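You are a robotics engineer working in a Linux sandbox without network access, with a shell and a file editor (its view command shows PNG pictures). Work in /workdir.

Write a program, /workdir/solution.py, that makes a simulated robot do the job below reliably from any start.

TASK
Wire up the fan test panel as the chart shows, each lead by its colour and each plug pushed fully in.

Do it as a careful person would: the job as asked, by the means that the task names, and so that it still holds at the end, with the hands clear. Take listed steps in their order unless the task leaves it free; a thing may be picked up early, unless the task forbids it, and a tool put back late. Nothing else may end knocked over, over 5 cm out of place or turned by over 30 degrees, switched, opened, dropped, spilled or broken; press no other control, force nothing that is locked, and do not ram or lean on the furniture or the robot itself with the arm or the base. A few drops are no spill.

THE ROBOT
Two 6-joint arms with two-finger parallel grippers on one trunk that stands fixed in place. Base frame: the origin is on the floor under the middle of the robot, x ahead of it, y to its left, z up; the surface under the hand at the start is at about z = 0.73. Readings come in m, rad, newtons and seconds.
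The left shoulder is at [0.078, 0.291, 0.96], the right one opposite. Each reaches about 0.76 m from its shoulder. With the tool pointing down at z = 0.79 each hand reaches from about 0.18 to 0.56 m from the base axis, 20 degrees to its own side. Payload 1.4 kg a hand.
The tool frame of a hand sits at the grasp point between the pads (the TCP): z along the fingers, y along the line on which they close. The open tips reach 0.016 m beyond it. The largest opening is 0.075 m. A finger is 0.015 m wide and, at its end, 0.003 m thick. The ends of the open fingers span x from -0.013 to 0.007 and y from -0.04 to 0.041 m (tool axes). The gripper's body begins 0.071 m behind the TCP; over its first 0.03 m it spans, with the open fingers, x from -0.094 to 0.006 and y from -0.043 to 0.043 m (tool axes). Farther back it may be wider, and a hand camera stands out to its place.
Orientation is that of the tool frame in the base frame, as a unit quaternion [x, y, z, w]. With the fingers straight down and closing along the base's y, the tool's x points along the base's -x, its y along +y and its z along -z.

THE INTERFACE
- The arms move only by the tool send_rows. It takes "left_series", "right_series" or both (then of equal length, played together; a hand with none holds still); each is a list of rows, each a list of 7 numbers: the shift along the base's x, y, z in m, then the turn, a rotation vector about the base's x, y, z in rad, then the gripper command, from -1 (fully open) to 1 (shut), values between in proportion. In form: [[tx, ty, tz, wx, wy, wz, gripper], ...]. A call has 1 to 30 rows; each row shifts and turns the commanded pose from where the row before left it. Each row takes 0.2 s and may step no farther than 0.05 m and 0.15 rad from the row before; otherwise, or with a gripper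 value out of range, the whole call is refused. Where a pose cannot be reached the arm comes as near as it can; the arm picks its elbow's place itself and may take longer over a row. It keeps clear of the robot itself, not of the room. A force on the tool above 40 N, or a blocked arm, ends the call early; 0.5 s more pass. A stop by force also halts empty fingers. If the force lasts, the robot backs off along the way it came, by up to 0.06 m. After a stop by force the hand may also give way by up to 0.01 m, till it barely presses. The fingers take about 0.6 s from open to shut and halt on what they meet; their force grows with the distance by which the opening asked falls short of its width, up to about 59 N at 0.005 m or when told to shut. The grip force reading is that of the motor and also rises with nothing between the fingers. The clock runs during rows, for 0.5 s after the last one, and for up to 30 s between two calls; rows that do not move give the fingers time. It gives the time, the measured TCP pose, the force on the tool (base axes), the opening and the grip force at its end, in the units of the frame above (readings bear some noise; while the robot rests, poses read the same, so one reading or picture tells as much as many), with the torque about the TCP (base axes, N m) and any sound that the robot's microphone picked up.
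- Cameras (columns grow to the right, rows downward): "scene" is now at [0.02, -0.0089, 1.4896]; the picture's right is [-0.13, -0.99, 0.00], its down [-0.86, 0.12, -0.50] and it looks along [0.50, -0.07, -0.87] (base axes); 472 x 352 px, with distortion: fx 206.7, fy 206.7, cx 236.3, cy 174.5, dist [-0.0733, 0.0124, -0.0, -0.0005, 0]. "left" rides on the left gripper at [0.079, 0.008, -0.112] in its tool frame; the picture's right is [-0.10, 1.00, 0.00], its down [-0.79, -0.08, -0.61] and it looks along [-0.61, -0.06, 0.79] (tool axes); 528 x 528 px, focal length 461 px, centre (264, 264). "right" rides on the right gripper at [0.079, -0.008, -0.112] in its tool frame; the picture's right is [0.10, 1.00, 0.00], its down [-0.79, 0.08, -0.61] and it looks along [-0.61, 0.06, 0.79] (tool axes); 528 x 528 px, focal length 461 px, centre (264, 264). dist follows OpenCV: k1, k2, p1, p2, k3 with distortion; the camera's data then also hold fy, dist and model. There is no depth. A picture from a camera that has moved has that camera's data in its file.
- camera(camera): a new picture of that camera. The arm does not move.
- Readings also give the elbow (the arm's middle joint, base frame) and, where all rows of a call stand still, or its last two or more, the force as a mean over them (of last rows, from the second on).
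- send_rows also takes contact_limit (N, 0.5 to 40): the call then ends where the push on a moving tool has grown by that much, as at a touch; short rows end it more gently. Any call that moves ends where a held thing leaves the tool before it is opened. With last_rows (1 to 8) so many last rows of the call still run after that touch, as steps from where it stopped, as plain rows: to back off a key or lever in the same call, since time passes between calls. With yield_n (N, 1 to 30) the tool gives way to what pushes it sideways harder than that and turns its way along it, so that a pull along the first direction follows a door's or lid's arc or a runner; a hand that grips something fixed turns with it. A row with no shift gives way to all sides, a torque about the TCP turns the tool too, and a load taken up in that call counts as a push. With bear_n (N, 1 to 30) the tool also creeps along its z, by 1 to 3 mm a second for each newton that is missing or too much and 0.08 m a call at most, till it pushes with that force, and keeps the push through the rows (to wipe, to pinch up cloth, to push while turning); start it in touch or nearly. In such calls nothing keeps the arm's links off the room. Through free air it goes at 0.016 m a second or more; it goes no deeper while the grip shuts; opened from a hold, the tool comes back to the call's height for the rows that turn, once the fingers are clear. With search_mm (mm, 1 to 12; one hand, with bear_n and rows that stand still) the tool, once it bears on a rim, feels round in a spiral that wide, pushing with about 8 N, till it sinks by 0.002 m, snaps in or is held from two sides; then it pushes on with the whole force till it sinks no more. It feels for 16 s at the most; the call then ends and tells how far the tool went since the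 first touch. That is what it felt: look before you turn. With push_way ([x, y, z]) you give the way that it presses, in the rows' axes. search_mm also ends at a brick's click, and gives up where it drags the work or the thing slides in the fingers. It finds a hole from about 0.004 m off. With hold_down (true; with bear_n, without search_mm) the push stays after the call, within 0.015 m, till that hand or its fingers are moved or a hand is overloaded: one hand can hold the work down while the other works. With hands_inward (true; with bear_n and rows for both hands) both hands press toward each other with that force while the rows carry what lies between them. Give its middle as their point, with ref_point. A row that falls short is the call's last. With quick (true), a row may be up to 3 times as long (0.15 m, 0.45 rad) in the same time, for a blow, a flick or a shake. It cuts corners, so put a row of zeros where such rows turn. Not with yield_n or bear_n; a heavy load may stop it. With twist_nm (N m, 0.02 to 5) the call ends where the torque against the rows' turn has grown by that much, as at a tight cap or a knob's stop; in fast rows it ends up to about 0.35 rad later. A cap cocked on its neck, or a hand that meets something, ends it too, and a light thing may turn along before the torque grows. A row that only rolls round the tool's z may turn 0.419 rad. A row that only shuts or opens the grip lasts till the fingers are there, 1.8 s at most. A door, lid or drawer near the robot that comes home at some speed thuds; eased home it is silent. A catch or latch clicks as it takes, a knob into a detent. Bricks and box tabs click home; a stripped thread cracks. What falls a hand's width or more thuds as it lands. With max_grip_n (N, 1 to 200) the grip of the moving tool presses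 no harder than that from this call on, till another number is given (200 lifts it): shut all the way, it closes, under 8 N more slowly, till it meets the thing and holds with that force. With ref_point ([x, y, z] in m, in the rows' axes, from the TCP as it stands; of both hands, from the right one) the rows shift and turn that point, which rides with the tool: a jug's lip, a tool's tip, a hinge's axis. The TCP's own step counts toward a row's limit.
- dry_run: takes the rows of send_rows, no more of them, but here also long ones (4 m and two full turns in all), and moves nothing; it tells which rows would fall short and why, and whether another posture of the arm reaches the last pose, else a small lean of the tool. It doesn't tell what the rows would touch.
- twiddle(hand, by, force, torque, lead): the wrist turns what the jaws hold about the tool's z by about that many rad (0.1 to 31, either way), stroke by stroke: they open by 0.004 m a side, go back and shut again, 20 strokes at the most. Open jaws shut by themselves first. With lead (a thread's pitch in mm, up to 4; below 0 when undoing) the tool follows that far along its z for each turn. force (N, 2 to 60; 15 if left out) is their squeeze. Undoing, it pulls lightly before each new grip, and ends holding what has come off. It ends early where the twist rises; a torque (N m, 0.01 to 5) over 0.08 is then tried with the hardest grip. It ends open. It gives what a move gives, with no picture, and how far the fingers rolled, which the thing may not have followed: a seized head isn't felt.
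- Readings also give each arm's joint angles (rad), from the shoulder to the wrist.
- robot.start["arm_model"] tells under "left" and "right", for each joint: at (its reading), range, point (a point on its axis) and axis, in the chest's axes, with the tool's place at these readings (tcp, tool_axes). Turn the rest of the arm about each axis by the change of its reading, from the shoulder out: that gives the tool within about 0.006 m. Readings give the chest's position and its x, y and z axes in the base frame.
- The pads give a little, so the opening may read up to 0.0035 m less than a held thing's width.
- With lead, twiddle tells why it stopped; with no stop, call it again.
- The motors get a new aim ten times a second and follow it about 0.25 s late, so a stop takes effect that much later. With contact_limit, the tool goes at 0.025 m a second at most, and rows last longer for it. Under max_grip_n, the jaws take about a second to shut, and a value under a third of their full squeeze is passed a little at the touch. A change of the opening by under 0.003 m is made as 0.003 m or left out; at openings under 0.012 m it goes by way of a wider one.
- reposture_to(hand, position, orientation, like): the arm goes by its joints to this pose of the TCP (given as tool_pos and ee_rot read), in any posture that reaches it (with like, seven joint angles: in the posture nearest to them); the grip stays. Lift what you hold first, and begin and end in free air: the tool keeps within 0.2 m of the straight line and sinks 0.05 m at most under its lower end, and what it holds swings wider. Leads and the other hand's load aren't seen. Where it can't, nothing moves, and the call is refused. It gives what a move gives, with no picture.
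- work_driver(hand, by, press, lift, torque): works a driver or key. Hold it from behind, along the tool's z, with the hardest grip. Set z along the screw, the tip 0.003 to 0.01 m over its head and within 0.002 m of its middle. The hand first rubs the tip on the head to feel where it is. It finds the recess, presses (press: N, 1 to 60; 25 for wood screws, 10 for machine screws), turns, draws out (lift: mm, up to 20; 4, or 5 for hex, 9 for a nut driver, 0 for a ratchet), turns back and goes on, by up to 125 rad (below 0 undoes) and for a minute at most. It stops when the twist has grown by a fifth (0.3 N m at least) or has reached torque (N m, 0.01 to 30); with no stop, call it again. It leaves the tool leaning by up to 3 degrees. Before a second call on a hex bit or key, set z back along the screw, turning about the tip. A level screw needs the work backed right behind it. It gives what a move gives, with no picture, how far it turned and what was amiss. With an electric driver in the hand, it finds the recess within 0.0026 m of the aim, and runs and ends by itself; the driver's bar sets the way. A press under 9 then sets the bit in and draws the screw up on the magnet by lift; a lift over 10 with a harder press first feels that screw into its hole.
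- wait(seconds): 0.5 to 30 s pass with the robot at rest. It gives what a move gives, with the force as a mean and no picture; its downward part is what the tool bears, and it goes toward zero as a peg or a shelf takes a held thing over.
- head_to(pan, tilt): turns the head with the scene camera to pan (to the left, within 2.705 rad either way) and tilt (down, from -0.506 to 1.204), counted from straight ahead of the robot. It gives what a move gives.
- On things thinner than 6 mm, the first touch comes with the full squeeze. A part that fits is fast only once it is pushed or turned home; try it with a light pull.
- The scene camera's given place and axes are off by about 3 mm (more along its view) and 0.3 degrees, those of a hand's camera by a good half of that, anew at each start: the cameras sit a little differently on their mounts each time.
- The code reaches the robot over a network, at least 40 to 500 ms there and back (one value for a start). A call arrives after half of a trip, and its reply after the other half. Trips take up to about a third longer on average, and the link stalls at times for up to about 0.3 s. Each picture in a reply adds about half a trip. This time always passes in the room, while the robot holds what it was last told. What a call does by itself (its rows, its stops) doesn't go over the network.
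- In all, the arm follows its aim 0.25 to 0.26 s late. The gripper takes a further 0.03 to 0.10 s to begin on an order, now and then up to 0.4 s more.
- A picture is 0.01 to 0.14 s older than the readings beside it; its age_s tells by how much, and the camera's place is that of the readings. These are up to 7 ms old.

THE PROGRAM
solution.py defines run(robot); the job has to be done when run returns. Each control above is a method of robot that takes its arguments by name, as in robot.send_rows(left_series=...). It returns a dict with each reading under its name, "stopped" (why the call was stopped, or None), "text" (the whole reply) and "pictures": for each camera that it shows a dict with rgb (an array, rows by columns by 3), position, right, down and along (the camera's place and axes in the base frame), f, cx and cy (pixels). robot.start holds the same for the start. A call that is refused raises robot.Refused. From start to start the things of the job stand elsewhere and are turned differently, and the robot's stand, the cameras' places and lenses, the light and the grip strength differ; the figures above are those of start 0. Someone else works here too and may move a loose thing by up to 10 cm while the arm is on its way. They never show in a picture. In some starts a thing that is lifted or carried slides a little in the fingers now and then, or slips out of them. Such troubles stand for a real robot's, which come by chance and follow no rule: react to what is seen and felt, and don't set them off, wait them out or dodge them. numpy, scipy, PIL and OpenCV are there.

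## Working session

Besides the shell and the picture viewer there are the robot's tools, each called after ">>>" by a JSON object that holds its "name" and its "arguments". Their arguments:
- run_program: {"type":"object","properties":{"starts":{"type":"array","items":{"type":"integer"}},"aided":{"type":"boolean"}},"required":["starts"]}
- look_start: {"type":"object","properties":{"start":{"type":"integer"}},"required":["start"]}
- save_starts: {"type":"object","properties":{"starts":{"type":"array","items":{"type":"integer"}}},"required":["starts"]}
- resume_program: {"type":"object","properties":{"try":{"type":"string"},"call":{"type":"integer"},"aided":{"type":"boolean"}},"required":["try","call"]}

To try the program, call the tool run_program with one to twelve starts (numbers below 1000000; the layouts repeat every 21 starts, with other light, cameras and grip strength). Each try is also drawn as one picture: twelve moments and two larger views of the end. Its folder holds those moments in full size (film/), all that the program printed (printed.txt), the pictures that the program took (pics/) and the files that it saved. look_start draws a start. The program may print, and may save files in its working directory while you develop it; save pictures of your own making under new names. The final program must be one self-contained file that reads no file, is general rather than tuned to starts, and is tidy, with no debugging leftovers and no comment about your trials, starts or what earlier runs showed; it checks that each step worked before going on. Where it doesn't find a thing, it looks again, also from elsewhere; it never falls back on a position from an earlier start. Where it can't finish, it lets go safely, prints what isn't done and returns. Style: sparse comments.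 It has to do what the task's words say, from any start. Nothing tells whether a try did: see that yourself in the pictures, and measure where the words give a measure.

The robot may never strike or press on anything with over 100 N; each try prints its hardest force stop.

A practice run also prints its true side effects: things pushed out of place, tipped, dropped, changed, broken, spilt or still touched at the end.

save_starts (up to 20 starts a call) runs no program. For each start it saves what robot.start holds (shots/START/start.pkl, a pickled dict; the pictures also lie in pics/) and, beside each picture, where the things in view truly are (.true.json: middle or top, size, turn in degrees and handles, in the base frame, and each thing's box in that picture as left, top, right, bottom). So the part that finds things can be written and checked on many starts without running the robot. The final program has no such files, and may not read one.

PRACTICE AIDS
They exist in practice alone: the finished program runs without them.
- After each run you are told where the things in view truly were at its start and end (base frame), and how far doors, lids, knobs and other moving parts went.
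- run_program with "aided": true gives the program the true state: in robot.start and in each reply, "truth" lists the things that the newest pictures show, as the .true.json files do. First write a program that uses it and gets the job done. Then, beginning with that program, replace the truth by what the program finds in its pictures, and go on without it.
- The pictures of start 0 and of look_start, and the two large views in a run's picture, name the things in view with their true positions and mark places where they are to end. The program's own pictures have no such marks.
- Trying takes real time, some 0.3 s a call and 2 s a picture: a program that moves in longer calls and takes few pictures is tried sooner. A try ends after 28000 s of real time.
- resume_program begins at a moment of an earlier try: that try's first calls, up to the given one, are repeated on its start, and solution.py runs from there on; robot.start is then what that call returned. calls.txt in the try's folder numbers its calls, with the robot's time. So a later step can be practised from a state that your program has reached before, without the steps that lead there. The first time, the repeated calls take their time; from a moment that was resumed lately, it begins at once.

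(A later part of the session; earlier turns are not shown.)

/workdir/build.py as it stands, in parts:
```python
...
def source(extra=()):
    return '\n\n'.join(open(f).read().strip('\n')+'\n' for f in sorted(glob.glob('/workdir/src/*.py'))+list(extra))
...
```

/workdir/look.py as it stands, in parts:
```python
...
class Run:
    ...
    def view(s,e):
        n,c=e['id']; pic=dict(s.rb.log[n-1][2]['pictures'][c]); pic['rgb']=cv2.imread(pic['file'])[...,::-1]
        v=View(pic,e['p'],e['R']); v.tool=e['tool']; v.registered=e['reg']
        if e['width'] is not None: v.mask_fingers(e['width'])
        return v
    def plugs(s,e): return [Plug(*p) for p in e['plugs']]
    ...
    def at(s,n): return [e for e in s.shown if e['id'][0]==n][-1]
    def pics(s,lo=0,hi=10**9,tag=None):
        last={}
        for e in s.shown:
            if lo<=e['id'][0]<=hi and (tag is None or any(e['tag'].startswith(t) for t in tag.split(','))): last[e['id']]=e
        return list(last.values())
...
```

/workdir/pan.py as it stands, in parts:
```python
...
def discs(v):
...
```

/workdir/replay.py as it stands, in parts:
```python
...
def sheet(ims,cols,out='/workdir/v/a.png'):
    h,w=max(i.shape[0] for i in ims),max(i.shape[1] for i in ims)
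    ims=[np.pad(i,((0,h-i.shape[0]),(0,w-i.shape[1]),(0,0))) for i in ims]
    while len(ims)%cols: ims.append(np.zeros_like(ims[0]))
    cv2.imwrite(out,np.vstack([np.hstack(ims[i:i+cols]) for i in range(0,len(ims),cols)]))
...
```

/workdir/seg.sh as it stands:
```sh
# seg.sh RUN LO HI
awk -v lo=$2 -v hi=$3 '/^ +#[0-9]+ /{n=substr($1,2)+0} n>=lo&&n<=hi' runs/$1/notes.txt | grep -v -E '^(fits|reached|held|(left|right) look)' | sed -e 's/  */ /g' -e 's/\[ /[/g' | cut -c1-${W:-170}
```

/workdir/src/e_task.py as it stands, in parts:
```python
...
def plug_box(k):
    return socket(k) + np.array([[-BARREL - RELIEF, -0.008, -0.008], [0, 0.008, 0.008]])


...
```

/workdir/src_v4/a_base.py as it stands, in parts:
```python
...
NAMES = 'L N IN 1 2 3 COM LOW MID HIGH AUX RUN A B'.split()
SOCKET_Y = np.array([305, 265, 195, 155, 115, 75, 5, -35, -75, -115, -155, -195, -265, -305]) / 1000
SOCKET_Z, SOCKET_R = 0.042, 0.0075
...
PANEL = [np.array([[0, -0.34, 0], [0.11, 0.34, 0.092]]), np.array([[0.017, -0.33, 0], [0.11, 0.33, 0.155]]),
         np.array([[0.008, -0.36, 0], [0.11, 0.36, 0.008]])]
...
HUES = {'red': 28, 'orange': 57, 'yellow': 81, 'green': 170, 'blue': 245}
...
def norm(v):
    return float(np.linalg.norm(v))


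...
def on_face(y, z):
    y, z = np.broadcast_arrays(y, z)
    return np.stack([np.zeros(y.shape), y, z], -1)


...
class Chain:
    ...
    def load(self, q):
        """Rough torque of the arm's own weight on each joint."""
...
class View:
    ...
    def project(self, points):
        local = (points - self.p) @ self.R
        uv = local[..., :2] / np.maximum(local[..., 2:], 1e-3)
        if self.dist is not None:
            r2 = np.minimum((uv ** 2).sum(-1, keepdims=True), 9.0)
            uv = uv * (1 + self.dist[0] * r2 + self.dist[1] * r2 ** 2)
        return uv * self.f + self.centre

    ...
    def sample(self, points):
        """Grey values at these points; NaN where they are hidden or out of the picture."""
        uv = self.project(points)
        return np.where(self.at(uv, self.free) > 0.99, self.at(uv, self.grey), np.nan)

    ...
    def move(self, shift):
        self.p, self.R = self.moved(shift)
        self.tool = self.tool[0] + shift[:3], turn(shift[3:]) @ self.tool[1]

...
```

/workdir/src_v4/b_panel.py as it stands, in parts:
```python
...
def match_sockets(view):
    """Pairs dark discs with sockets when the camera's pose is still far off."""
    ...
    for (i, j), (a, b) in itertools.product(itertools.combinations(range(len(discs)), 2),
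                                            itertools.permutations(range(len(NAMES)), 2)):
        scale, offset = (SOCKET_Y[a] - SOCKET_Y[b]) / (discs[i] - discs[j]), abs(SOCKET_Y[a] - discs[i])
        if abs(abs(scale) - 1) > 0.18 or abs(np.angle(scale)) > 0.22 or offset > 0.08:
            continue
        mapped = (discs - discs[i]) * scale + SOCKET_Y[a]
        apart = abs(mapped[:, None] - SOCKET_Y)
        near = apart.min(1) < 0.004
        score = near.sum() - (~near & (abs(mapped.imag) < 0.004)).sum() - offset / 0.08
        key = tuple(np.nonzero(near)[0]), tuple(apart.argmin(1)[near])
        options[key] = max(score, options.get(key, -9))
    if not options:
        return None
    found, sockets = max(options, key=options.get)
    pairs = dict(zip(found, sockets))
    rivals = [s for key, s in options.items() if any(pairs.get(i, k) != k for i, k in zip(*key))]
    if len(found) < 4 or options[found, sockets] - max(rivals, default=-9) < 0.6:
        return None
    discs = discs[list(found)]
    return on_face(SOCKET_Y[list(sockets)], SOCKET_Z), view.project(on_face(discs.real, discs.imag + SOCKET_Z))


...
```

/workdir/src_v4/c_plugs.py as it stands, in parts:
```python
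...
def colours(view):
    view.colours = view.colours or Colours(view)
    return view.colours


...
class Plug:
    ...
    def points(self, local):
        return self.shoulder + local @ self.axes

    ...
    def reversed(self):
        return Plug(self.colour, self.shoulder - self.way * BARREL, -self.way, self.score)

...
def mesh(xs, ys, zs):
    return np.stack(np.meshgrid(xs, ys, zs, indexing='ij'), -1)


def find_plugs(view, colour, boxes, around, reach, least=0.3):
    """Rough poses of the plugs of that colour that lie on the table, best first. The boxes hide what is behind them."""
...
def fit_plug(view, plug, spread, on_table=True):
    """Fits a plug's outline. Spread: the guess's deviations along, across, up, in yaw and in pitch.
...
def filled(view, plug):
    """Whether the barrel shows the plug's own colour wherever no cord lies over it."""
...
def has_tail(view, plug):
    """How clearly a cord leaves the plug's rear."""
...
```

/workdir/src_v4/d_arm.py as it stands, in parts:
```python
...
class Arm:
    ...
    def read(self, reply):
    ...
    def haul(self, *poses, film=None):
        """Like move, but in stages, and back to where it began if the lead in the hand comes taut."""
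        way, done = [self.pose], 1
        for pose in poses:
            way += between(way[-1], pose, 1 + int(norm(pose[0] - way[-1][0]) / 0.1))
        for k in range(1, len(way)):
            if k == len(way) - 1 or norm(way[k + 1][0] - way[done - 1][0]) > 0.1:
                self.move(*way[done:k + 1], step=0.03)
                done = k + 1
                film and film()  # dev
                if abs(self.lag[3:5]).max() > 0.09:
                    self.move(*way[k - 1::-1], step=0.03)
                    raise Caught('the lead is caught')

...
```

View /workdir/v/a.png

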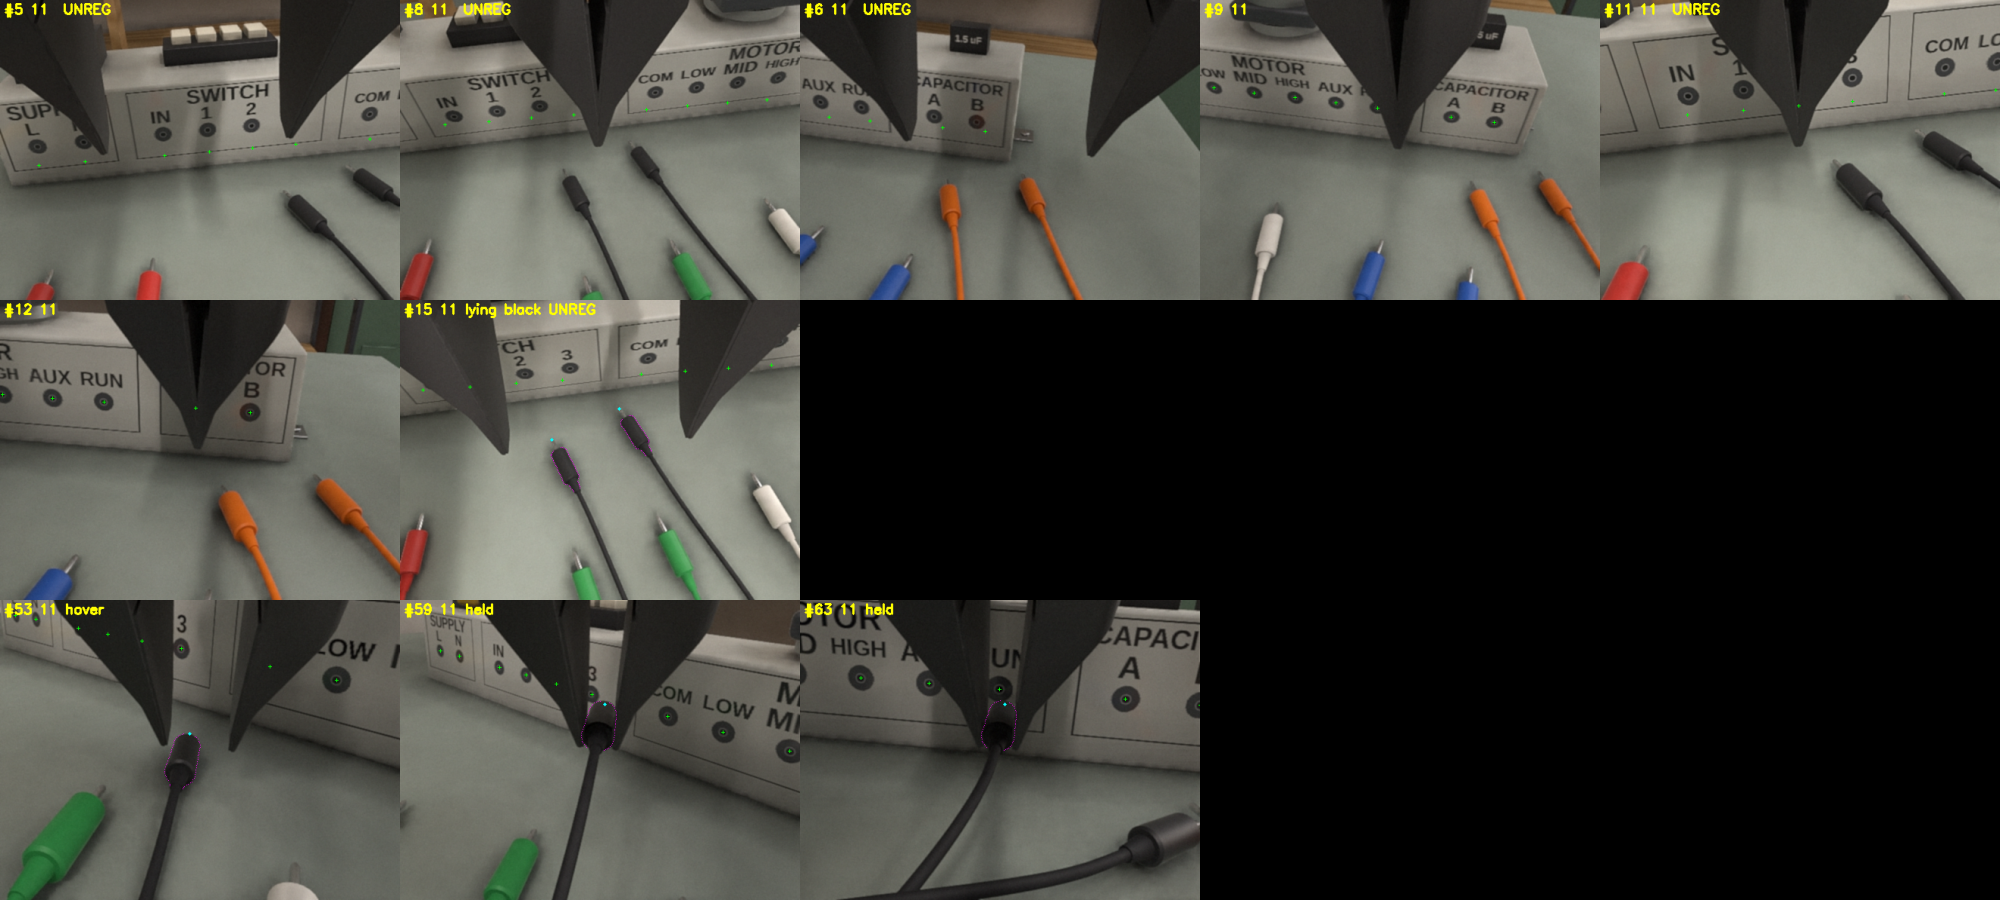

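```bash
cd /workdir && awk '/^ +#[0-9]+ /{n=substr($1,2)+0} /^left look/{print n, $0}' runs/016_start11/notes.txt | sed -n 14,30p | cut -c1-150; cat replay.py
```

```text
103 left look None at [-94.89 361.14 170.81]
105 left look None at [-98.1  396.35 168.59]
107 left look None at [-98.66 356.71 166.78]
109 left look None at [-99.4  333.   165.94]
136 left look None at [-182.35  241.36  162.3 ]
138 left look None at [-128.23  214.93   42.01]
140 left look None at [-125.67  214.33   51.6 ]
142 left look None at [-132.36  215.2    43.57]
148 left look None at [-156.67  216.53   89.75]
151 left look None at [-56.51 194.28  50.24]
156 left look None at [-163.6   236.83  164.62]
158 left look None at [-108.46  193.2    41.85]
160 left look None at [-115.51  190.32   43.27]
166 left look [-10.45  -7.24  -7.28   1.11   4.25  -0.57] at [-146.42  182.57   82.37]
169 left look [ 0.42  2.78  1.18 -0.14  0.09  0.16] at [-59.55 197.66  51.94]
173 left look [-1.14  0.83 -1.26  0.11  0.09  0.12] at [-47.89 194.43  54.32]
175 left look [ 1.2  -0.65  1.54 -0.05 -0.06 -0.03] at [-54.18 193.5   51.88]
import pickle,glob,sys,os,build,numpy as np,cv2
np.set_printoptions(suppress=True,linewidth=200,precision=2)
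class End(BaseException): pass
class Fake:
    class Refused(Exception): pass
    def __init__(s,d,upto=10**9):
        s.start,s.log=pickle.load(open(d+'/log.pkl','rb')); s.n=0; s.upto=upto
        files={c:[f for f in sorted(glob.glob(f'{d}/pics/*_{c}.png'),key=lambda f:int(os.path.basename(f).split('_')[0])) if not os.path.basename(f).startswith('000_')] for c in ('left','right','scene')}
        for name,k,r in s.log:
            if isinstance(r,dict):
                for c,p in r['pictures'].items(): p['file']=files[c].pop(0)
    def __getattr__(s,name):
        def call(**k):
            if s.n>=min(len(s.log),s.upto) or s.log[s.n][0]!=name: print('replay ends at',s.n,name); raise End
            r=s.log[s.n][2]; s.n+=1
            if isinstance(r,str): raise s.Refused(r)
            return {**r,'pictures':{c:{**p,'rgb':cv2.imread(p['file'])[...,::-1].copy()} for c,p in r['pictures'].items()}}
        return call
def fmt(*a): return ' '.join(np.array2string(np.asarray(x),precision=2,suppress_small=True,max_line_width=200) if isinstance(x,np.ndarray) else '%.3f'%x if isinstance(x,float) else str(x) for x in a)
def load(src,robot,quiet=False,keep=False):
    G={'shown':[]}
    exec(compile(src,'sol','exec'),G)
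    G['note']=(lambda *a:None) if quiet else lambda *a:print('#%d'%robot.n,fmt(*a))
    def show(view,*plugs,tag=''):
        if keep: G['shown'].append((robot.n,view,[p for p in plugs if p is not None],tag,(view.p,view.R)))
    G['show']=show
    return G
def render(G,item,crop=None,scale=2):
    n,v,plugs,tag,(v.p,v.R)=item
    hand=v.dist is None; H,W=v.grey.shape
    im=v.rgb[...,::-1].astype(np.uint8); im=cv2.resize(im[::-1,::-1] if hand else im,None,fx=scale,fy=scale,interpolation=cv2.INTER_CUBIC)
    px=lambda u:tuple(np.round((((np.array([W,H])-.5-u) if hand else u+.5)*scale-.5)).clip(-9999,9999).astype(int).tolist())
    for pl in plugs:
        pts,_=G['plug_outline'](v,pl)
        for u in v.project(pl.points(pts)): cv2.circle(im,px(u),0 if scale<3 else 1,(255,0,255),-1)
        cv2.circle(im,px(v.project(pl.shoulder+pl.way*.014)),2,(255,255,0),-1)
    for k in range(14): cv2.drawMarker(im,px(v.project(G['socket'](k))),(0,255,0),0,5)
    if crop: im=im[crop[1]*scale:crop[3]*scale,crop[0]*scale:crop[2]*scale].copy()
    cv2.putText(im,f'#{n} {tag}'+('' if v.registered or not hand else ' UNREG'),(5,18),0,.6,(0,255,255),2)
    return im
def sheet(ims,cols,out='/workdir/v/a.png'):
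    h,w=max(i.shape[0] for i in ims),max(i.shape[1] for i in ims)
    ims=[np.pad(i,((0,h-i.shape[0]),(0,w-i.shape[1]),(0,0))) for i in ims]
    while len(ims)%cols: ims.append(np.zeros_like(ims[0]))
    cv2.imwrite(out,np.vstack([np.hstack(ims[i:i+cols]) for i in range(0,len(ims),cols)]))
def replay(d,upto=10**9,own=False,extra=(),quiet=False):
    rb=Fake(d,upto)
    src=open(d+'/solution.py').read().split('import pickle as _pickle')[0] if own else build.source(extra)
    G=load(src,rb,quiet)
    try: G['run'](rb)
    except End: pass
    return G,rb
```

```bash
cd /workdir && cat > g69.py <<'E'
from look import *
r=Run('016_start11'); ims=[]
for n in (5,8,11,15,30,166):
    v=r.view(r.at(n))
    ys, zs = np.arange(-0.42, 0.42, 0.001), np.arange(-0.04, 0.12, 0.001)
    flat = v.sample(on_face(ys[None], zs[:, None]))
    seen = cv2.erode(np.isfinite(flat).astype(np.uint8), np.ones((19, 19)))[11:-11, 11:-11] > 0
    flat = np.log(np.nan_to_num(flat, nan=1) + 5).astype(np.float32)
    rr = np.hypot(*np.mgrid[-11:12, -11:12])
    ring, area = np.clip(rr - 7, 0, 1).astype(np.float32), (rr < 11.5).astype(np.float32)
    fit = np.nan_to_num(cv2.matchTemplate(flat, ring, cv2.TM_CCOEFF_NORMED, mask=area), posinf=0, neginf=0)
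    kernel = ring * area / (ring * area).sum() - (1 - ring) / (1 - ring).sum()
    con=cv2.filter2D(flat, -1, kernel)[11:-11, 11:-11]
    fit[~seen]=0
    rows, columns = np.nonzero((fit == maximum_filter(fit, 15)) & (fit > 0.55))
    print(n,[(round(ys[c+11]*1000),round(zs[i+11]*1000),round(float(fit[i,c]),2),round(float(con[i,c]),2)) for i,c in zip(rows,columns)])
    m=match_sockets(v); print('   match',m and m[0][:,1]*1000)
    ims.append(cv2.resize(np.clip((flat[::-1,::-1]-3)*100,0,255).astype(np.uint8),None,fx=2,fy=2)[...,None].repeat(3,2))
sheet(ims,1)
E
python3 g69.py
```

```text
5 [(-22, -28, 0.56, 0.45), (72, -25, 0.57, 0.37), (9, 0, 0.61, 0.42), (162, 25, 0.71, 0.24), (302, 61, 0.93, 0.62), (195, 63, 0.93, 0.63), (156, 64, 0.93, 0.68), (116, 65, 0.91, 0.73), (9, 68, 0.92, 0.68), (0, 85, 0.55, 0.32)]
   match None
8 [(12, -17, 0.63, 0.4), (184, 51, 0.92, 0.7), (145, 53, 0.92, 0.65), (106, 55, 0.92, 0.64), (-2, 62, 0.92, 0.68), (-41, 64, 0.92, 0.68), (-79, 66, 0.92, 0.67), (-118, 68, 0.93, 0.63), (-9, 79, 0.55, 0.32)]
   match None
11 [(-19, -24, 0.56, 0.47), (81, -21, 0.56, 0.4), (11, -1, 0.59, 0.35), (192, 56, 0.91, 0.68), (7, 63, 0.94, 0.71)]
   match None
15 [(13, -29, 0.55, 0.34), (106, 53, 0.88, 0.6), (67, 56, 0.89, 0.63), (1, 62, 0.89, 0.64)]
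   match None
30 [(-127, 45, 0.94, 0.45), (-274, 58, 0.91, 0.74)]
   match None
166 [(5, 42, 0.96, 0.72), (75, 42, 0.95, 0.74), (265, 42, 0.95, 0.7), (305, 42, 0.96, 0.68)]
   match [  5.  75. 265. 305.]
```

```bash
cd /workdir && cat > g70.py <<'E'
import re,glob,collections,numpy as np
for d in sorted(glob.glob('runs/01[456]_*')):
    last=None;n=0;bad=[];tot=0;first={};cnt=collections.Counter()
    for l in open(d+'/notes.txt'):
        w=l.split()
        if not w: continue
        if w[0].startswith('#'): n=int(w[0][1:])
        if w[1:2]==['look']:
            last=w[2]!='None'
            if n<14: cnt[w[0]]+=last
        if w[0]=='touch':
            tot+=1
            if not last: bad.append(n)
    print(d[5:],dict(cnt),tot,bad)
E
python3 g70.py
```

```text
014_start0 {'left': 3, 'right': 3} 18 []
014_start1 {'left': 3, 'right': 3} 30 []
014_start10 {'left': 3, 'right': 3} 13 []
014_start11 {'left': 0, 'right': 2} 18 []
014_start2 {'left': 3, 'right': 3} 23 []
014_start3 {'left': 3, 'right': 3} 17 []
014_start4 {'left': 3, 'right': 3} 30 []
014_start5 {'left': 3, 'right': 2} 24 []
014_start6 {'left': 3, 'right': 3} 26 []
014_start7 {'left': 3, 'right': 3} 16 []
014_start8 {'left': 3, 'right': 3} 29 []
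014_start9 {'left': 3, 'right': 3} 15 []
015_start0 {'left': 3, 'right': 3} 16 []
015_start1 {'left': 3, 'right': 3} 15 []
015_start7 {'left': 3, 'right': 3} 19 []
015_start8 {'left': 3, 'right': 3} 17 []
016_start10 {'left': 3, 'right': 3} 19 []
016_start11 {'left': 0, 'right': 2} 21 [35]
016_start12 {'left': 3, 'right': 3} 27 []
016_start13 {'left': 3, 'right': 2} 21 []
016_start14 {'left': 3, 'right': 3} 17 []
016_start15 {'left': 3, 'right': 2} 15 []
016_start2 {'left': 3, 'right': 3} 18 []
016_start3 {'left': 3, 'right': 3} 26 []
016_start4 {'left': 3, 'right': 3} 15 []
016_start5 {'left': 3, 'right': 3} 21 []
016_start6 {'left': 3, 'right': 3} 23 []
016_start9 {'left': 3, 'right': 3} 19 []
```

```bash
cd /workdir && cp -r src src_v5 && python3 - <<'E'
s=open('src/b_panel.py').read()
s=s.replace("""        score = near.sum() - (~near & (abs(mapped.imag) < 0.004)).sum() - offset / 0.08
""","""        expected = (discs[i] + (SOCKET_Y - SOCKET_Y[a]) / scale + 1j * SOCKET_Z - ys[11] - 1j * zs[11]) / 0.001
        missing = map_coordinates(seen, [expected.imag, expected.real], order=0) & (apart.min(0) > 0.004)
        score = near.sum() - (~near & (abs(mapped.imag) < 0.004)).sum() - 0.7 * missing.sum() - offset / 0.08
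""")
open('src/b_panel.py','w').write(s)
E
cat > g71.py <<'E'
from look import *
import glob,time
for d in sorted(glob.glob('runs/016_*'))+sorted(glob.glob('runs/015_*')):
    r=Run(d[5:]); out=[]
    for e in r.pics(4,13):
        if e['tool'] is None: continue
        v=r.view(e); n,c=e['id']
        true=(v.p,v.R)
        rng=np.random.default_rng(n); res=[]
        for t in range(4):
            v.p,v.R=true; v.tool=e['tool']
            if t: v.move(np.r_[rng.normal(size=3)*0.007,rng.normal(size=3)*0.05])
            m=match_sockets(v)
            if m is None: res.append('-')
            else:
                v.p,v.R=true; res.append('+' if abs(v.project(m[0])-m[1]).max()<(8 if e['reg'] else 45) else 'X')
        out.append(c[0]+''.join(res))
    print(d[5:],*out)
E
python3 g71.py
```

```text
016_start10 l++++ l++++ r++-+ r++++ l++++ r++++
016_start11 l---- l---+ r---- r++++ l---- r----
016_start12 l++++ l++++ r++++ r++++ l---- r++++
016_start13 l++++ l++++ r---- r++++ l++++ r++++
016_start14 l++++ l++++ r++++ r++++ l---- r++++
016_start15 l++++ l+++- r++++ r++++ l----
016_start2 l++++ l++++ r++++ r++++ l++++ r++++
016_start3 l++++ l--+- r++++ r++++ l++++ r----
016_start4 l++++ l++++ r++++ r++++ l---- r++++
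016_start5 l++++ l---- r-+-- r++++ l++++ r----
016_start6 l++++ l++++ r++++ r++++ l---- r++++
016_start9 l++++ l++++ r++++ r++++ l---- r++++
015_start0 l++++ l++++ r++++ r++++ l++++ r++++
015_start1 l++++ l++++ r+++- r++++ l++++ r++++
015_start7 l++++ l---- r++++ r++++ l---- r----
015_start8 l++++ l++++ r++++ r++++ l---- r++++
```

```bash
cd /workdir && cat > g72.py <<'E'
from look import *
import inspect
src=build.source().replace("    found, sockets = max(options, key=options.get)\n","    found, sockets = max(options, key=options.get)\n    print([(k[1],round(s,2)) for k,s in sorted(options.items(),key=lambda t:-t[1])[:3]])\n").replace("tuple(apart.argmin(1)[near])","tuple(apart.argmin(1)[near].tolist())")
H=load(src,None,quiet=True)
for name,ns in (('016_start11',(5,8,6,11)),('016_start5',(8,6))):
  r=Run(name)
  for n in ns: H['match_sockets'](r.view(r.at(n)))
E
python3 g72.py
```

```text
[((0, 2, 3, 4, 6), np.float64(4.76)), ((1, 3, 4, 5, 7), np.float64(4.48)), ((2, 3, 4, 6), np.float64(2.02))]
[((2, 3, 4, 6, 7, 8, 9), np.float64(6.82)), ((3, 4, 5, 7, 8, 9, 10), np.float64(6.62)), ((4, 5, 8, 9, 10, 11), np.float64(4.13))]
[((13, 12, 10), np.float64(2.85)), ((13, 11), np.float64(0.4)), ((12, 9), np.float64(-0.12))]
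[((2, 6), np.float64(1.82)), ((3, 7), np.float64(0.11)), ((1, 5), np.float64(-0.33))]
[((9, 8, 7, 4, 3, 2), np.float64(6.0)), ((10, 9, 8, 5, 4, 3), np.float64(5.5)), ((8, 7, 6, 3, 2), np.float64(3.5))]
[((13, 12, 11), np.float64(3.0)), ((12, 10), np.float64(-0.2)), ((11, 9), np.float64(-1.97))]
```

```bash
cd /workdir && cp src_v5/b_panel.py src/b_panel.py && sh seg.sh 016_start11 82 113 | grep -v -E '^ (left|right) at|^ #' | cut -c1-200 | head -30; cat > g73.py <<'E'
from look import *
r=Run('016_start11'); v=r.view(r.at(88))
for p in find_plugs(v,'black',PANEL+[plug_box(11)],(-0.07,-0.25),0.17)[:6]:
    print('rough',p.middle*1000,round(np.degrees(p.yaw)),round(p.score,2))
    for g in (p,p.reversed()):
        f=fit_plug(v,g,[0.005, 0.002, 0.001, 0.15, 0.03])
        print('    ',f and (f.middle*1000,round(np.degrees(f.yaw)),round(f.score,2),filled(v,f),round(has_tail(v,f),2)))
E
python3 g73.py
```

```text
found black
green [-118. 4. 60. 0.92] [-160. 80. 50. 0.91] [-194. -116. 30. 0.32] [-208. -126. -140. 0.28]
black [-56. -268. -70. 0.92] [-130. 550. -150. 0.54] [-88. -172. -60. 0.48] [-116. -118. 120. 0.47]
white [-120. -68. 20. 0.96] [-108. -134. 10. 0.8] [-124. -138. -160. 0.72] [-148. -138. 180. 0.55]
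red [-118. 278. -10. 0.97] [-116. 210. 0. 0.97] [-190. 284. 180. 0.37] [-226. 292. 170. 0.33]
blue [-138. -280. -10. 1.01] [-128. -212. -10. 0.98] [-212. -266. 0. 0.33] [-228. -264. 0. 0.32]
orange [-34. -362. 20. 0.93] [-56. -296. 20. 0.92] [-268. 298. 180. 0.41] [-254. 298. -10. 0.4]
yellow [-80. 380. 20. 0.95] [-104. 446. 30. 0.85] [-216. 312. 20. 0.34] [-242. 300. -150. 0.31]
found black
found black
found black
found black [120.26 381.42 6.58 165.38 0.43]
PLAN black [105.75 385.21 6.58] 165.380 B try 0 cover 0.000
SETBACK no hand gets at the plug
found black [131.93 366.75 6.24 0.21 0.41]
PLAN black [146.93 366.8 6.23] 0.208 B try 0 cover 0.000
SETBACK no hand gets at the plug
found black [127.56 364.44 6.2 0.31 0.43]
PLAN black [142.56 364.52 6.19] 0.305 B try 1 cover 0.000
SETBACK no hand gets at the plug
found black
green [-120. 2. 60. 0.92] [-160. 80. 50. 0.91] [-194. -116. 30. 0.3]
black [-56. -270. -70. 0.92] [-122. 516. -150. 0.67] [-100. 526. -130. 0.55] [-116. -120. 120. 0.51]
white [-120. -68. 20. 0.97] [-106. -134. 10. 0.74] [-122. -138. -160. 0.65] [-152. -140. 180. 0.5]
red [-118. 276. -10. 0.97] [-118. 210. 0. 0.97] [-192. 284. 180. 0.37] [-222. 290. 170. 0.34]
blue [-138. -280. -10. 1.01] [-128. -212. -10. 0.98] [-214. -266. 0. 0.33] [-230. -264. 0. 0.32]
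orange [-34. -362. 20. 0.93] [-58. -298. 20. 0.91] [-268. 298. 180. 0.42] [-256. 298. -10. 0.39]
yellow [-80. 380. 20. 0.96] [-108. 444. 30. 0.86] [-190. 402. -150. 0.33] [-216. 312. 20. 0.32]
found black [-67.35 -266.18 6.18 -63.64 0.99]
PLAN black [-60.68 -279.62 6.15] -63.635 B try 0 cover 0.000
rough [ -70.  -258.     6.5] -60 0.89
     (array([ -67.32, -266.35,    6.23]), -63, np.float64(0.94), np.False_, np.float32(1.0))
     (array([ -67.14, -266.62,    6.27]), 118, np.float64(0.85), np.False_, np.float32(0.3))
rough [ -88.  -226.     6.5] 120 0.57
     (array([ -90.65, -226.51,    6.21]), 121, np.float64(0.13), np.False_, np.float32(1.0))
     (array([ -92.69, -224.34,    6.13]), -69, np.float64(0.21), np.False_, np.float32(0.41))
rough [-150.   -92.     6.5] 130 0.56
     (array([-150.25,  -97.57,    5.95]), 140, np.float64(0.22), np.False_, np.float32(0.63))
     (array([-147.45, -100.43,    5.99]), -45, np.float64(0.2), np.False_, np.float32(0.55))
rough [-130.  -114.     6.5] -50 0.52
     (array([-137.17, -112.32,    5.91]), -59, np.float64(0.42), np.False_, np.float32(0.63))
     (array([-137.21, -111.97,    5.96]), 130, np.float64(0.2), np.False_, np.float32(0.67))
rough [ -96.  -186.     6.5] 100 0.51
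     (array([ -93.39, -191.16,    6.62]), 100, np.float64(0.36), np.False_, np.float32(0.85))
     (array([ -94.12, -186.26,    6.69]), -73, np.float64(0.21), np.False_, np.float32(0.6))
rough [-102.  -168.     6.5] -60 0.5
     (array([-101.12, -170.25,    6.46]), -65, np.float64(0.19), np.False_, np.float32(0.98))
     (array([-100.  , -168.4 ,    6.66]), 110, np.float64(0.2), np.False_, np.float32(0.54))
```

```bash
cd /workdir && cat > g74.py <<'E'
from look import *
import glob,re
out=[]
for d in sorted(glob.glob('runs/01[456]_*')):
    r=Run(d[5:]); n=0; taken={}; plans=[]
    for l in open(d+'/notes.txt'):
        w=l.split()
        if not w: continue
        if w[0].startswith('#'): n=int(w[0][1:])
        if w[0]=='found': last=n
        if w[0]=='PLAN':
            sh=np.array(re.search(r'\[(.*?)\]',l)[1].split(),float)/1000
            plans.append(dict(n=last,col=w[1],sh=sh,first=taken.get(w[1]),cord='by cord' in l,cover=float(w[-1]),res='?'))
        if w[0]=='RESULT' and plans:
            plans[-1]['res']='ok' if w[2]=='True' else 'nosnap'; taken[plans[-1]['col']]=NAMES.index(w[1])
        if w[0]=='MOVE': plans[-1]['res']='moved'
        if w[0]=='SETBACK' and plans and plans[-1]['res'] in('?','moved'): plans[-1]['res']=' '.join(w[1:5])
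    for p in plans:
        if p['first'] is None or p['cord']: continue
        es=[e for e in r.shown if e['id'][0]==p['n'] and e['tag'].startswith('lying')]
        if not es: continue
        e=es[-1]; v=r.view(e); pl=min(r.plugs(e),key=lambda q:norm(q.shoulder-p['sh']))
        loc=mesh(np.arange(0.002,0.02,0.001),np.arange(-0.012,0.0121,0.001),0).reshape(-1,3)
        if p['col'] not in HUES: loc=loc[(abs(loc[:,1])>0.0035)|(loc[:,0]>0.016)]
        pts=pl.points(loc); pts=pts[pts[:,0]<-0.004]
        m=colours(v).of[p['col']]*v.free*(colours(v).deep if p['col']=='black' else 1)
        a=(v.at(v.project(pts),m)>0.5).sum()/90
        g=pl.points(np.array([-0.02,0,0]))
        out.append((a,d[5:],p['n'],p['col'],round(p['cover'],2),p['res'],round(g[0]*1000),round((g[1]-SOCKET_Y[p['first']])*1000)))
out.sort(key=lambda t:-t[0])
print(len(out))
for o in out[:26]: print('%.2f'%o[0],*o[1:])
print()
for o in out[26:]:
    if abs(o[7])<35 and o[6]>-140 or o[5] in('nosnap','the lead is caught'): print('%.2f'%o[0],*o[1:])
E
python3 g74.py
```

```text
379
2.42 016_start3 554 orange 0.31 no hand gets at -17 21
1.56 015_start1 890 green 0.68 no hand gets at -29 -36
1.43 015_start1 201 green 0.79 no hand gets at -78 -28
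1.29 014_start2 522 blue 0.0 ok -138 89
1.22 015_start1 776 green 4.73 the grip reads 2.2 -61 -26
1.20 016_start3 501 orange 0.5 the grip reads 1.4 -63 6
1.02 014_start0 1004 black 1.0 no hand gets at 23 -367
1.01 016_start6 168 green 0.42 the lead is caught -105 -52
0.97 016_start6 198 green 0.01 the lead is caught -121 -61
0.91 016_start10 399 orange 0.07 the lead is caught -83 8
0.90 016_start11 247 white 0.13 ok -136 -32
0.88 016_start14 760 yellow 0.0 the grip on the -45 207
0.83 014_start0 228 white 0.0 ok -121 -5
0.80 016_start10 416 orange 0.0 the pin cannot be -112 12
0.69 014_start6 1076 black 0.0 the grip on the -58 -363
0.59 016_start6 216 green 0.0 the lead is caught -128 -58
0.43 016_start6 184 green 0.0 the lead is caught -108 -60
0.42 014_start10 729 white 3.0 no hand gets at -2 -4
0.40 014_start3 477 blue 0.0 ok -133 -290
0.40 016_start10 391 orange 0.8 the plug is not -83 7
0.39 016_start10 322 blue 0.01 ok -105 -229
0.39 016_start3 562 orange 0.98 the cord has left -16 19
0.37 014_start0 1008 black 1.0 the grip on the -77 -364
0.34 014_start9 95 green 0.0 ok -37 246
0.34 015_start1 757 green 6.06 stopped in row 4 -57 -32
0.33 014_start0 818 black 0.0 moved -212 -137

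0.32 016_start2 102 white 0.37 nosnap -72 5
0.30 014_start10 665 white 3.0 no hand gets at -2 2
0.30 014_start10 1343 black 0.0 no hand gets at -14 -7
0.29 014_start10 1078 white 3.0 no hand gets at -2 -7
0.29 016_start6 154 green 0.81 the lead is caught -89 -15
0.28 014_start10 725 white 2.0 no hand gets at -1 2
0.28 014_start10 1074 white 2.0 no hand gets at -2 -6
0.28 014_start10 1138 white 2.0 no hand gets at -2 2
0.27 014_start10 661 white 2.0 no hand gets at -1 -7
0.24 014_start10 1142 white 3.0 no hand gets at -2 -3
0.24 015_start8 250 green 0.7 ok -72 -27
0.22 016_start13 526 blue 0.49 the lead is caught -139 -202
0.18 015_start1 1100 green 4.01 the lead is caught -75 -33
0.17 016_start3 516 orange 0.31 stopped in front of -54 9
0.17 016_start9 271 red 0.0 ok -104 8
0.11 016_start2 170 green 0.57 the lead is caught -115 -262
0.10 016_start12 297 red 0.0 ok -118 13
0.09 014_start1 536 blue 0.0 nosnap -134 115
0.09 014_start2 416 green 0.0 nosnap -109 -202
0.09 014_start6 133 white 0.0 the pin cannot be -123 24
0.08 015_start1 498 blue 0.0 the lead is caught -86 97
0.07 014_start1 797 white 3.0 no place to put -55 8
0.06 016_start6 82 white 0.0 ok -77 -31
0.02 014_start10 288 white 0.0 nosnap -68 57
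0.02 014_start7 262 white 0.0 ok -126 33
0.00 014_start1 780 white 2.0 the grip reads 2.4 -61 3
0.00 014_start1 872 white 2.0 the plug is not -96 1
0.00 014_start1 880 white 3.0 the plug is not -96 2
0.00 014_start1 1064 white 1.0 the plug is not -100 -6
0.00 014_start1 1084 white 3.0 the plug is not -107 -10
0.00 014_start10 459 black 0.0 no hand gets at -7 -26
0.00 014_start10 463 black 1.0 no place to put -7 -27
0.00 014_start10 782 black 0.0 no hand gets at -7 -27
0.00 014_start10 790 black 1.0 no hand gets at -7 -27
0.00 014_start10 1195 black 0.0 no hand gets at -7 -27
0.00 014_start10 1199 black 1.0 no hand gets at -7 -27
0.00 014_start11 734 black 0.0 ok -73 -18
0.00 014_start3 654 black 0.0 ok -106 -2
0.00 014_start8 1007 black 0.0 nosnap -177 132
0.00 015_start1 97 white 0.0 ok -115 21
0.00 015_start1 514 blue 0.0 the lead is caught -106 88
0.00 016_start6 142 green 0.06 stopped in row 1 -60 -10
```

```bash
cd /workdir && cat mkresume.py; cat summ.py; ls
```

```text
"""python3 mkresume.py RUN:CALL[,RUN:CALL...] extra.py -> solution.py with the job's state at those calls built in"""
from replay import *
import base64,zlib,copy
def plain(o):
    if type(o).__name__ in('Plug','Lettering'): return ('obj',type(o).__name__,plain(o.__dict__))
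    if isinstance(o,dict): return {k:plain(v) for k,v in o.items()}
    if isinstance(o,(list,tuple)): return type(o)(plain(v) for v in o)
    return copy.deepcopy(o)
def state(name,N):
    cache=f'/workdir/v/state_{name}_{N}.pkl'
    if os.path.exists(cache): return pickle.load(open(cache,'rb'))
    d='/workdir/runs/'+name; rb=Fake(d,N); G=load(open(d+'/solution.py').read().split('import pickle as _pickle')[0],rb,True); out={}; jobs=[]
    init=G['Bench'].__init__
    def new(self,r): init(self,r); jobs.append(self)
    G['Bench'].__init__=new
    def hook(fn):
        old=getattr(G['Arm'],fn)
        def f(self,*a,**k):
            r=old(self,*a,**k)
            if rb.n==N:
                j=jobs[0]; skip=('robot','chain','chains','calibration','arms')
                out.update(job=plain({k:v for k,v in j.__dict__.items() if k not in skip}),cal=plain({k:v for k,v in j.calibration.__dict__.items() if k not in skip}),
                           arms=[plain({k:v for k,v in a.__dict__.items() if k not in skip}) for a in j.arms],model=rb.start['arm_model'],chest=rb.start['chest position'])
            return r
        setattr(G['Arm'],fn,f)
    hook('send'); hook('look')
    try: G['run'](rb)
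    except End: pass
    out['key']=np.r_[rb.log[N-1][2]['left_tool_pos'],rb.log[N-1][2]['right_tool_pos']]
    pickle.dump(out,open(cache,'wb')); return out
RESTORE='''
import base64 as _b, zlib as _z, pickle as _p
def restore(robot):
    def live(o):
        if isinstance(o, tuple) and len(o) == 3 and isinstance(o[0], str) and o[0] == 'obj':
            x = object.__new__(globals()[o[1]]); x.__dict__.update(live(o[2])); return x
        if isinstance(o, dict): return {k: live(v) for k, v in o.items()}
        if isinstance(o, (list, tuple)): return type(o)(live(v) for v in o)
        return o
    key = np.r_[robot.start['left_tool_pos'], robot.start['right_tool_pos']]
    s = min(_p.loads(_z.decompress(_b.b64decode(_STATES))), key=lambda s: norm(s['key'] - key)); print('state off by', norm(s['key'] - key))
    robot.start['arm_model'], robot.start['chest position'] = s['model'], s['chest']
    job = Wiring(robot); job.__dict__.update(live(s['job'])); job.calibration.__dict__.update(live(s['cal']))
    for arm, own in zip(job.arms, s['arms']): arm.__dict__.update(live(own))
    return job
'''
if __name__=='__main__':
    states=[state(a.split(':')[0],int(a.split(':')[1])) for a in sys.argv[1].split(',')]
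    open('/workdir/v/restore.py','w').write('_STATES = %r\n'%base64.b64encode(zlib.compress(pickle.dumps(states))).decode()+RESTORE)
    s=build.source(['/workdir/v/restore.py',sys.argv[2]])+open('/workdir/harness.py').read(); compile(s,'s','exec'); open('/workdir/solution.py','w').write(s); print(len(s))
import sys,re
def summ(n,limit=10**9):
    out=[];call=0
    for l in open(f'runs/{n}/notes.txt'):
        m=re.match(r'\s+#(\d+) ',l)
        if m: call=int(m[1])
        w=l.split()
        if not w: continue
        nums=lambda: [round(float(v)) for v in l.split('[')[1].split(']')[0].split()[:2]]
        if w[0]=='ORDER': out.append(' '.join(re.findall(r"'(\w+)'",l))+' ::')
        elif w[0]=='PLAN': out.append('\n  #%d %s%s%s'%(call,w[1],nums(),'C' if 'by cord' in l else ''))
        elif w[0]=='ASIDE': out.append('aside%s%s'%('C' if 'by cord' in l else '',nums()))
        elif w[0]=='HOIST': out.append('hoist%s'%nums())
        elif w[0]=='MOVE': out.append('move%s%s'%('C' if 'by cord' in l else '',nums()))
        elif w[0]=='SETBACK': out.append('!'+' '.join(w[1:])[:48])
        elif w[0]=='RESULT': out.append('=>'+w[1]+('' if w[2]=='True' else '(no snap)'))
        elif w[0]=='test': out.append('t')
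        elif w[0]=='seat': out.append('s')
        elif w[0]=='SLID': out.append('slid')
        elif w[0]=='PUSH': out.append('\n  #%d again %s %s'%(call,w[2],w[3]))
        elif w[0]=='Traceback': out.append('CRASH')
    lines=' '.join(out).split('\n')
    return lines
if __name__=='__main__':
    for n in sys.argv[2:]:
        L=summ(n); print(n,L[0],'|'.join(l.strip() for l in L[1:int(sys.argv[1])]),len(L))
back.pkl
build.py
cal.pkl
det.pkl
ends.py
g1.py
g10.py
g11.py
g12.py
g13.py
g14.py
g15.py
g16.py
g17.py
g18.py
g19.py
g2.py
g20.py
g21.py
g22.py
g23.py
g24.py
g25.py
g26.py
g27.py
g28.py
g29.py
g3.py
g30.py
g31.py
g32.py
g33.py
g34.py
g35.py
g36.py
g37.py
g38.py
g39.py
g4.py
g40.py
g41.py
g42.py
g43.py
g44.py
g45.py
g46.py
g47.py
g48.py
g49.py
g5.py
g50.py
g51.py
g52.py
g53.py
g54.py
g55.py
g56.py
g57.py
g58.py
g59.py
g6.py
g60.py
g61.py
g62.py
g63.py
g64.py
g65.py
g66.py
g67.py
g68.py
g69.py
g7.py
g70.py
g71.py
g72.py
g73.py
g74.py
g8.py
g9.py
harness.py
kin.py
lags.pkl
look.py
mkresume.py
mont.py
o32.txt
obs.pkl
pan.py
pics
plugobs.pkl
r1.py
r2.py
r3.py
replay.py
reshow.py
runs
seg.sh
shots
sm.sh
solution.py
src
src_v1
src_v2
src_v3
src_v4
src_v5
start0
summ.py
t1.py
timeline.py
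truthlib.py
undefined.py
v
x1.py
x2.py
x3.py
x4.py
x5.py
x6.py
x7.py
```

```bash
cd /workdir && cat > g75.py <<'E'
import re,glob,numpy as np
pairs=[];ent=[];zs=[]
for d in sorted(glob.glob('runs/01[456]_*')):
    prev=None
    for l in open(d+'/notes.txt'):
        w=l.split()
        if not w: continue
        if w[0]=='touch':
            t=np.array(re.search(r'\[(.*?)\]',l)[1].split(),float)
            if prev is not None: pairs.append((prev[1],t[1]))
            prev=t
        if w[0]=='test':
            tip=np.array(re.search(r'\[(.*?)\]',l)[1].split(),float); touched=float(w[3])
            ent.append((abs(prev[1]),w[-1]=='True' or tip[0]>min(touched+3.5,6.5),prev[0])); prev=None
        if w[0]=='SETBACK': prev=None
p=np.array(pairs); print(len(p),np.corrcoef(p.T)[0,1],np.polyfit(p[:,0],p[:,1],1),p[:,1].std())
e=np.array(ent)
for a in np.arange(0,1.6,0.4): m=(e[:,0]>=a)&(e[:,0]<a+.4); print(round(a,1),m.sum(),e[m,1].mean().round(2))
print(np.percentile(e[:,2],[2,10,50,90,98]))
E
python3 g75.py
```

```text
116 0.5315591713253915 [ 0.26663797 -0.20132599] 2.053118071832368
0.0 182 0.92
0.4 141 0.87
0.8 71 0.82
1.2 49 0.82
[-1.788  -0.798   1.28    3.684   5.5172]
```

```bash
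cd /workdir && for n in 2 3 4 5 6 9 10 11 13 14 15; do echo "== $n"; grep -h '^gaps' runs/016_start$n/notes.txt | sed -e 's/np.float64(\([^)]*\))/\1/g' -e "s/'//g" -e 's/gaps //' | tr '\n' ' ' | cut -c1-420; echo; done; sh seg.sh 016_start2 505 560 | grep -E 'PUSH|seat|gaps|snap' | cut -c1-150
```

```text
== 2
{L: -1.0, N: -1.3, 1: 3.1} {L: -0.9, IN: -1.1, 1: 3.1, 2: 0.1} {2: -0.0, 3: 1.7, COM: 0.9} {COM: 1.0, LOW: 0.2, MID: 0.4, HIGH: -1.6} {LOW: 0.3, HIGH: -1.2, AUX: -1.3, RUN: -0.7, B: -1.0} {A: 3.5, B: 1.3} {L: -1.1, N: -1.4, 1: 2.4} {L: -0.9, IN: -1.1, 1: 2.5, 2: 0.2} {3: 2.2, COM: -0.4} {COM: 1.0, LOW: 0.3, MID: 0.3, HIGH: -1.5} {LOW: 0.3, HIGH: -1.2, AUX: -1.2, RUN: -0.9, B: 1.0} {A: -0.3, B: 1.2} {L: -1.1, N: -1.4}

== 3
{L: -0.8, N: -1.2} {L: -1.1, IN: -1.2, 1: 0.4, 2: 0.0, COM: -1.5} {IN: -1.5, 3: -1.4, COM: -1.4} {3: -1.3, LOW: 1.2, MID: 0.3, HIGH: -1.6} {HIGH: -1.4, AUX: 0.1, RUN: -1.1} {AUX: 0.0, A: 0.8, B: -0.9} 

== 4
{L: -1.1, N: -1.1} {L: -0.9, IN: 0.9, 1: 0.3, 2: 0.2} {IN: 1.0, 2: 0.2, 3: 0.9, COM: -1.3} {3: 0.6, COM: -2.1, LOW: 0.5, MID: 0.3, HIGH: -1.5} {LOW: 0.5, HIGH: -1.2, AUX: -1.2, RUN: -1.0, B: -1.4} {A: -1.2, B: -1.1} 

== 5
{L: -1.1, N: 1.2, 1: 0.1} {L: -1.1, IN: -1.2, 1: 0.3, 2: 0.3, COM: -1.4} {IN: -1.6, 3: -1.3, COM: -1.3, HIGH: -1.7} {3: -1.5, LOW: 0.5, MID: 0.3, HIGH: -1.4, RUN: -1.0} {HIGH: -1.5, AUX: -0.1, RUN: -1.1} {A: 0.1, B: -1.1} 

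== 6
{L: -1.2, N: -1.2, 1: 0.4} {L: -0.8, IN: -1.1, 1: 0.5, 2: 0.3} {IN: -1.6, 3: -0.2, COM: 0.2} {COM: -1.5, LOW: 0.8, MID: 0.6, HIGH: -1.5} {LOW: 0.7, HIGH: -1.0, AUX: 0.1, RUN: -1.0, B: -1.3} {AUX: 0.1, A: 0.3, B: -1.2} 

== 9
{L: -1.2, N: -1.4} {L: -1.0, IN: -1.1, 1: 1.4, 2: 0.3} {IN: -1.1, 3: -1.3, COM: -1.3, HIGH: -1.6} {3: -1.4, COM: -1.6, LOW: 0.2, MID: 0.2, HIGH: -1.2, RUN: -0.8} {LOW: 0.2, HIGH: -1.3, AUX: 0.0, RUN: -0.9, B: -1.2} {AUX: 0.2, A: 0.2, B: -1.0} 

== 10
{L: -0.9, N: -1.3} {L: 1.0, IN: -1.2, 1: 0.4, 2: 0.3} {IN: -1.3, 3: -1.5, COM: 1.4} {COM: 1.5, LOW: 0.4, MID: 0.0, RUN: -1.0} {COM: 1.9, MID: 0.1, HIGH: -1.2, AUX: -1.3, RUN: -1.1, A: 0.4} {A: 0.4, B: -0.8} 

== 11
{L: -1.1, N: -1.3, 1: 0.0} {L: -1.2, IN: -1.1, 1: 0.3, 2: 0.1} {IN: -1.6, 3: -1.1, COM: -1.3, HIGH: -1.5} {3: -1.2, COM: -1.6, LOW: 0.4, MID: 0.4, HIGH: -1.5, RUN: -0.9} {HIGH: -1.7, AUX: 0.8, RUN: -1.0} {AUX: 0.6, A: 1.0, B: -1.1} 

== 13
{L: -1.2, N: -1.2, 1: 0.5} {L: -1.2, IN: -1.2, 1: 0.7, 2: 0.4, COM: -1.7} {IN: -1.2, 3: -1.5, COM: -1.3} {COM: -1.7, LOW: 0.7, MID: 0.6, HIGH: -1.8} {HIGH: -1.4, AUX: -0.1, RUN: -1.0, B: -1.2} {A: 0.1, B: -0.9} 

== 14
{L: -1.1, N: 4.2} {L: 0.3, IN: -1.0, 1: 1.2, 2: 0.4} {IN: -1.5, 3: 5.3, COM: -1.1} {3: 4.5, COM: -2.0, LOW: 1.6, HIGH: -1.6} {LOW: 1.5, HIGH: -1.2, AUX: -1.4, RUN: -1.0, B: -1.4} {AUX: -1.0, A: -1.0, B: -1.2} 

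== 15
{L: -0.9, N: -1.4} {L: 0.1, IN: -0.9, 1: 0.4, 2: 0.4} {3: -1.4, COM: -1.2} {COM: -2.0, LOW: 0.6, MID: 0.2, HIGH: -1.6} {LOW: 0.2, HIGH: -1.2, AUX: 0.0, RUN: -1.1, B: -1.4} {A: 0.0, B: -1.2} 

gaps {'LOW': np.float64(0.3), 'HIGH': np.float64(-1.2), 'AUX': np.float64(-1.3), 'RUN': np.float64(-0.7), 'B': np.float64(-1.0)}
gaps {'A': np.float64(3.5), 'B': np.float64(1.3)}
PUSH AGAIN 1 0.003
seat 26 tip [10.7 0.15 0.74] 
seat 31 tip [11.28 0.41 2.74] 
seat 34 tip [11.45 0.35 3.26] 
PUSH AGAIN 3 0.002
 left at [-35.46 74.98 49.31] lag [-2.55 -1.02 0.05 0.04 1.18 -0.05] F [-1.9 0.8 0.4] w 12.200 snap
seat 26 tip [12.82 -0.45 -1.12] snap
PUSH AGAIN A 0.003
 right at [-33.71 -264.78 47.11] lag [-1.83 0.03 -0.39 -0.28 -0.07 0.02] F [0.4 0. 0. ] w 11.900 snap
seat 26 tip [13.51 0.17 2.35] snap
gaps {'L': np.float64(-1.1), 'N': np.float64(-1.4), '1': np.float64(2.4)}
gaps {'L': np.float64(-0.9), 'IN': np.float64(-1.1), '1': np.float64(2.5), '2': np.float64(0.2)}
gaps {'3': np.float64(2.2), 'COM': np.float64(-0.4)}
gaps {'COM': np.float64(1.0), 'LOW': np.float64(0.3), 'MID': np.float64(0.3), 'HIGH': np.float64(-1.5)}
gaps {'LOW': np.float64(0.3), 'HIGH': np.float64(-1.2), 'AUX': np.float64(-1.2), 'RUN': np.float64(-0.9), 'B': np.float64(1.0)}
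gaps {'A': np.float64(-0.3), 'B': np.float64(1.2)}
PUSH AGAIN 1 0.002
```

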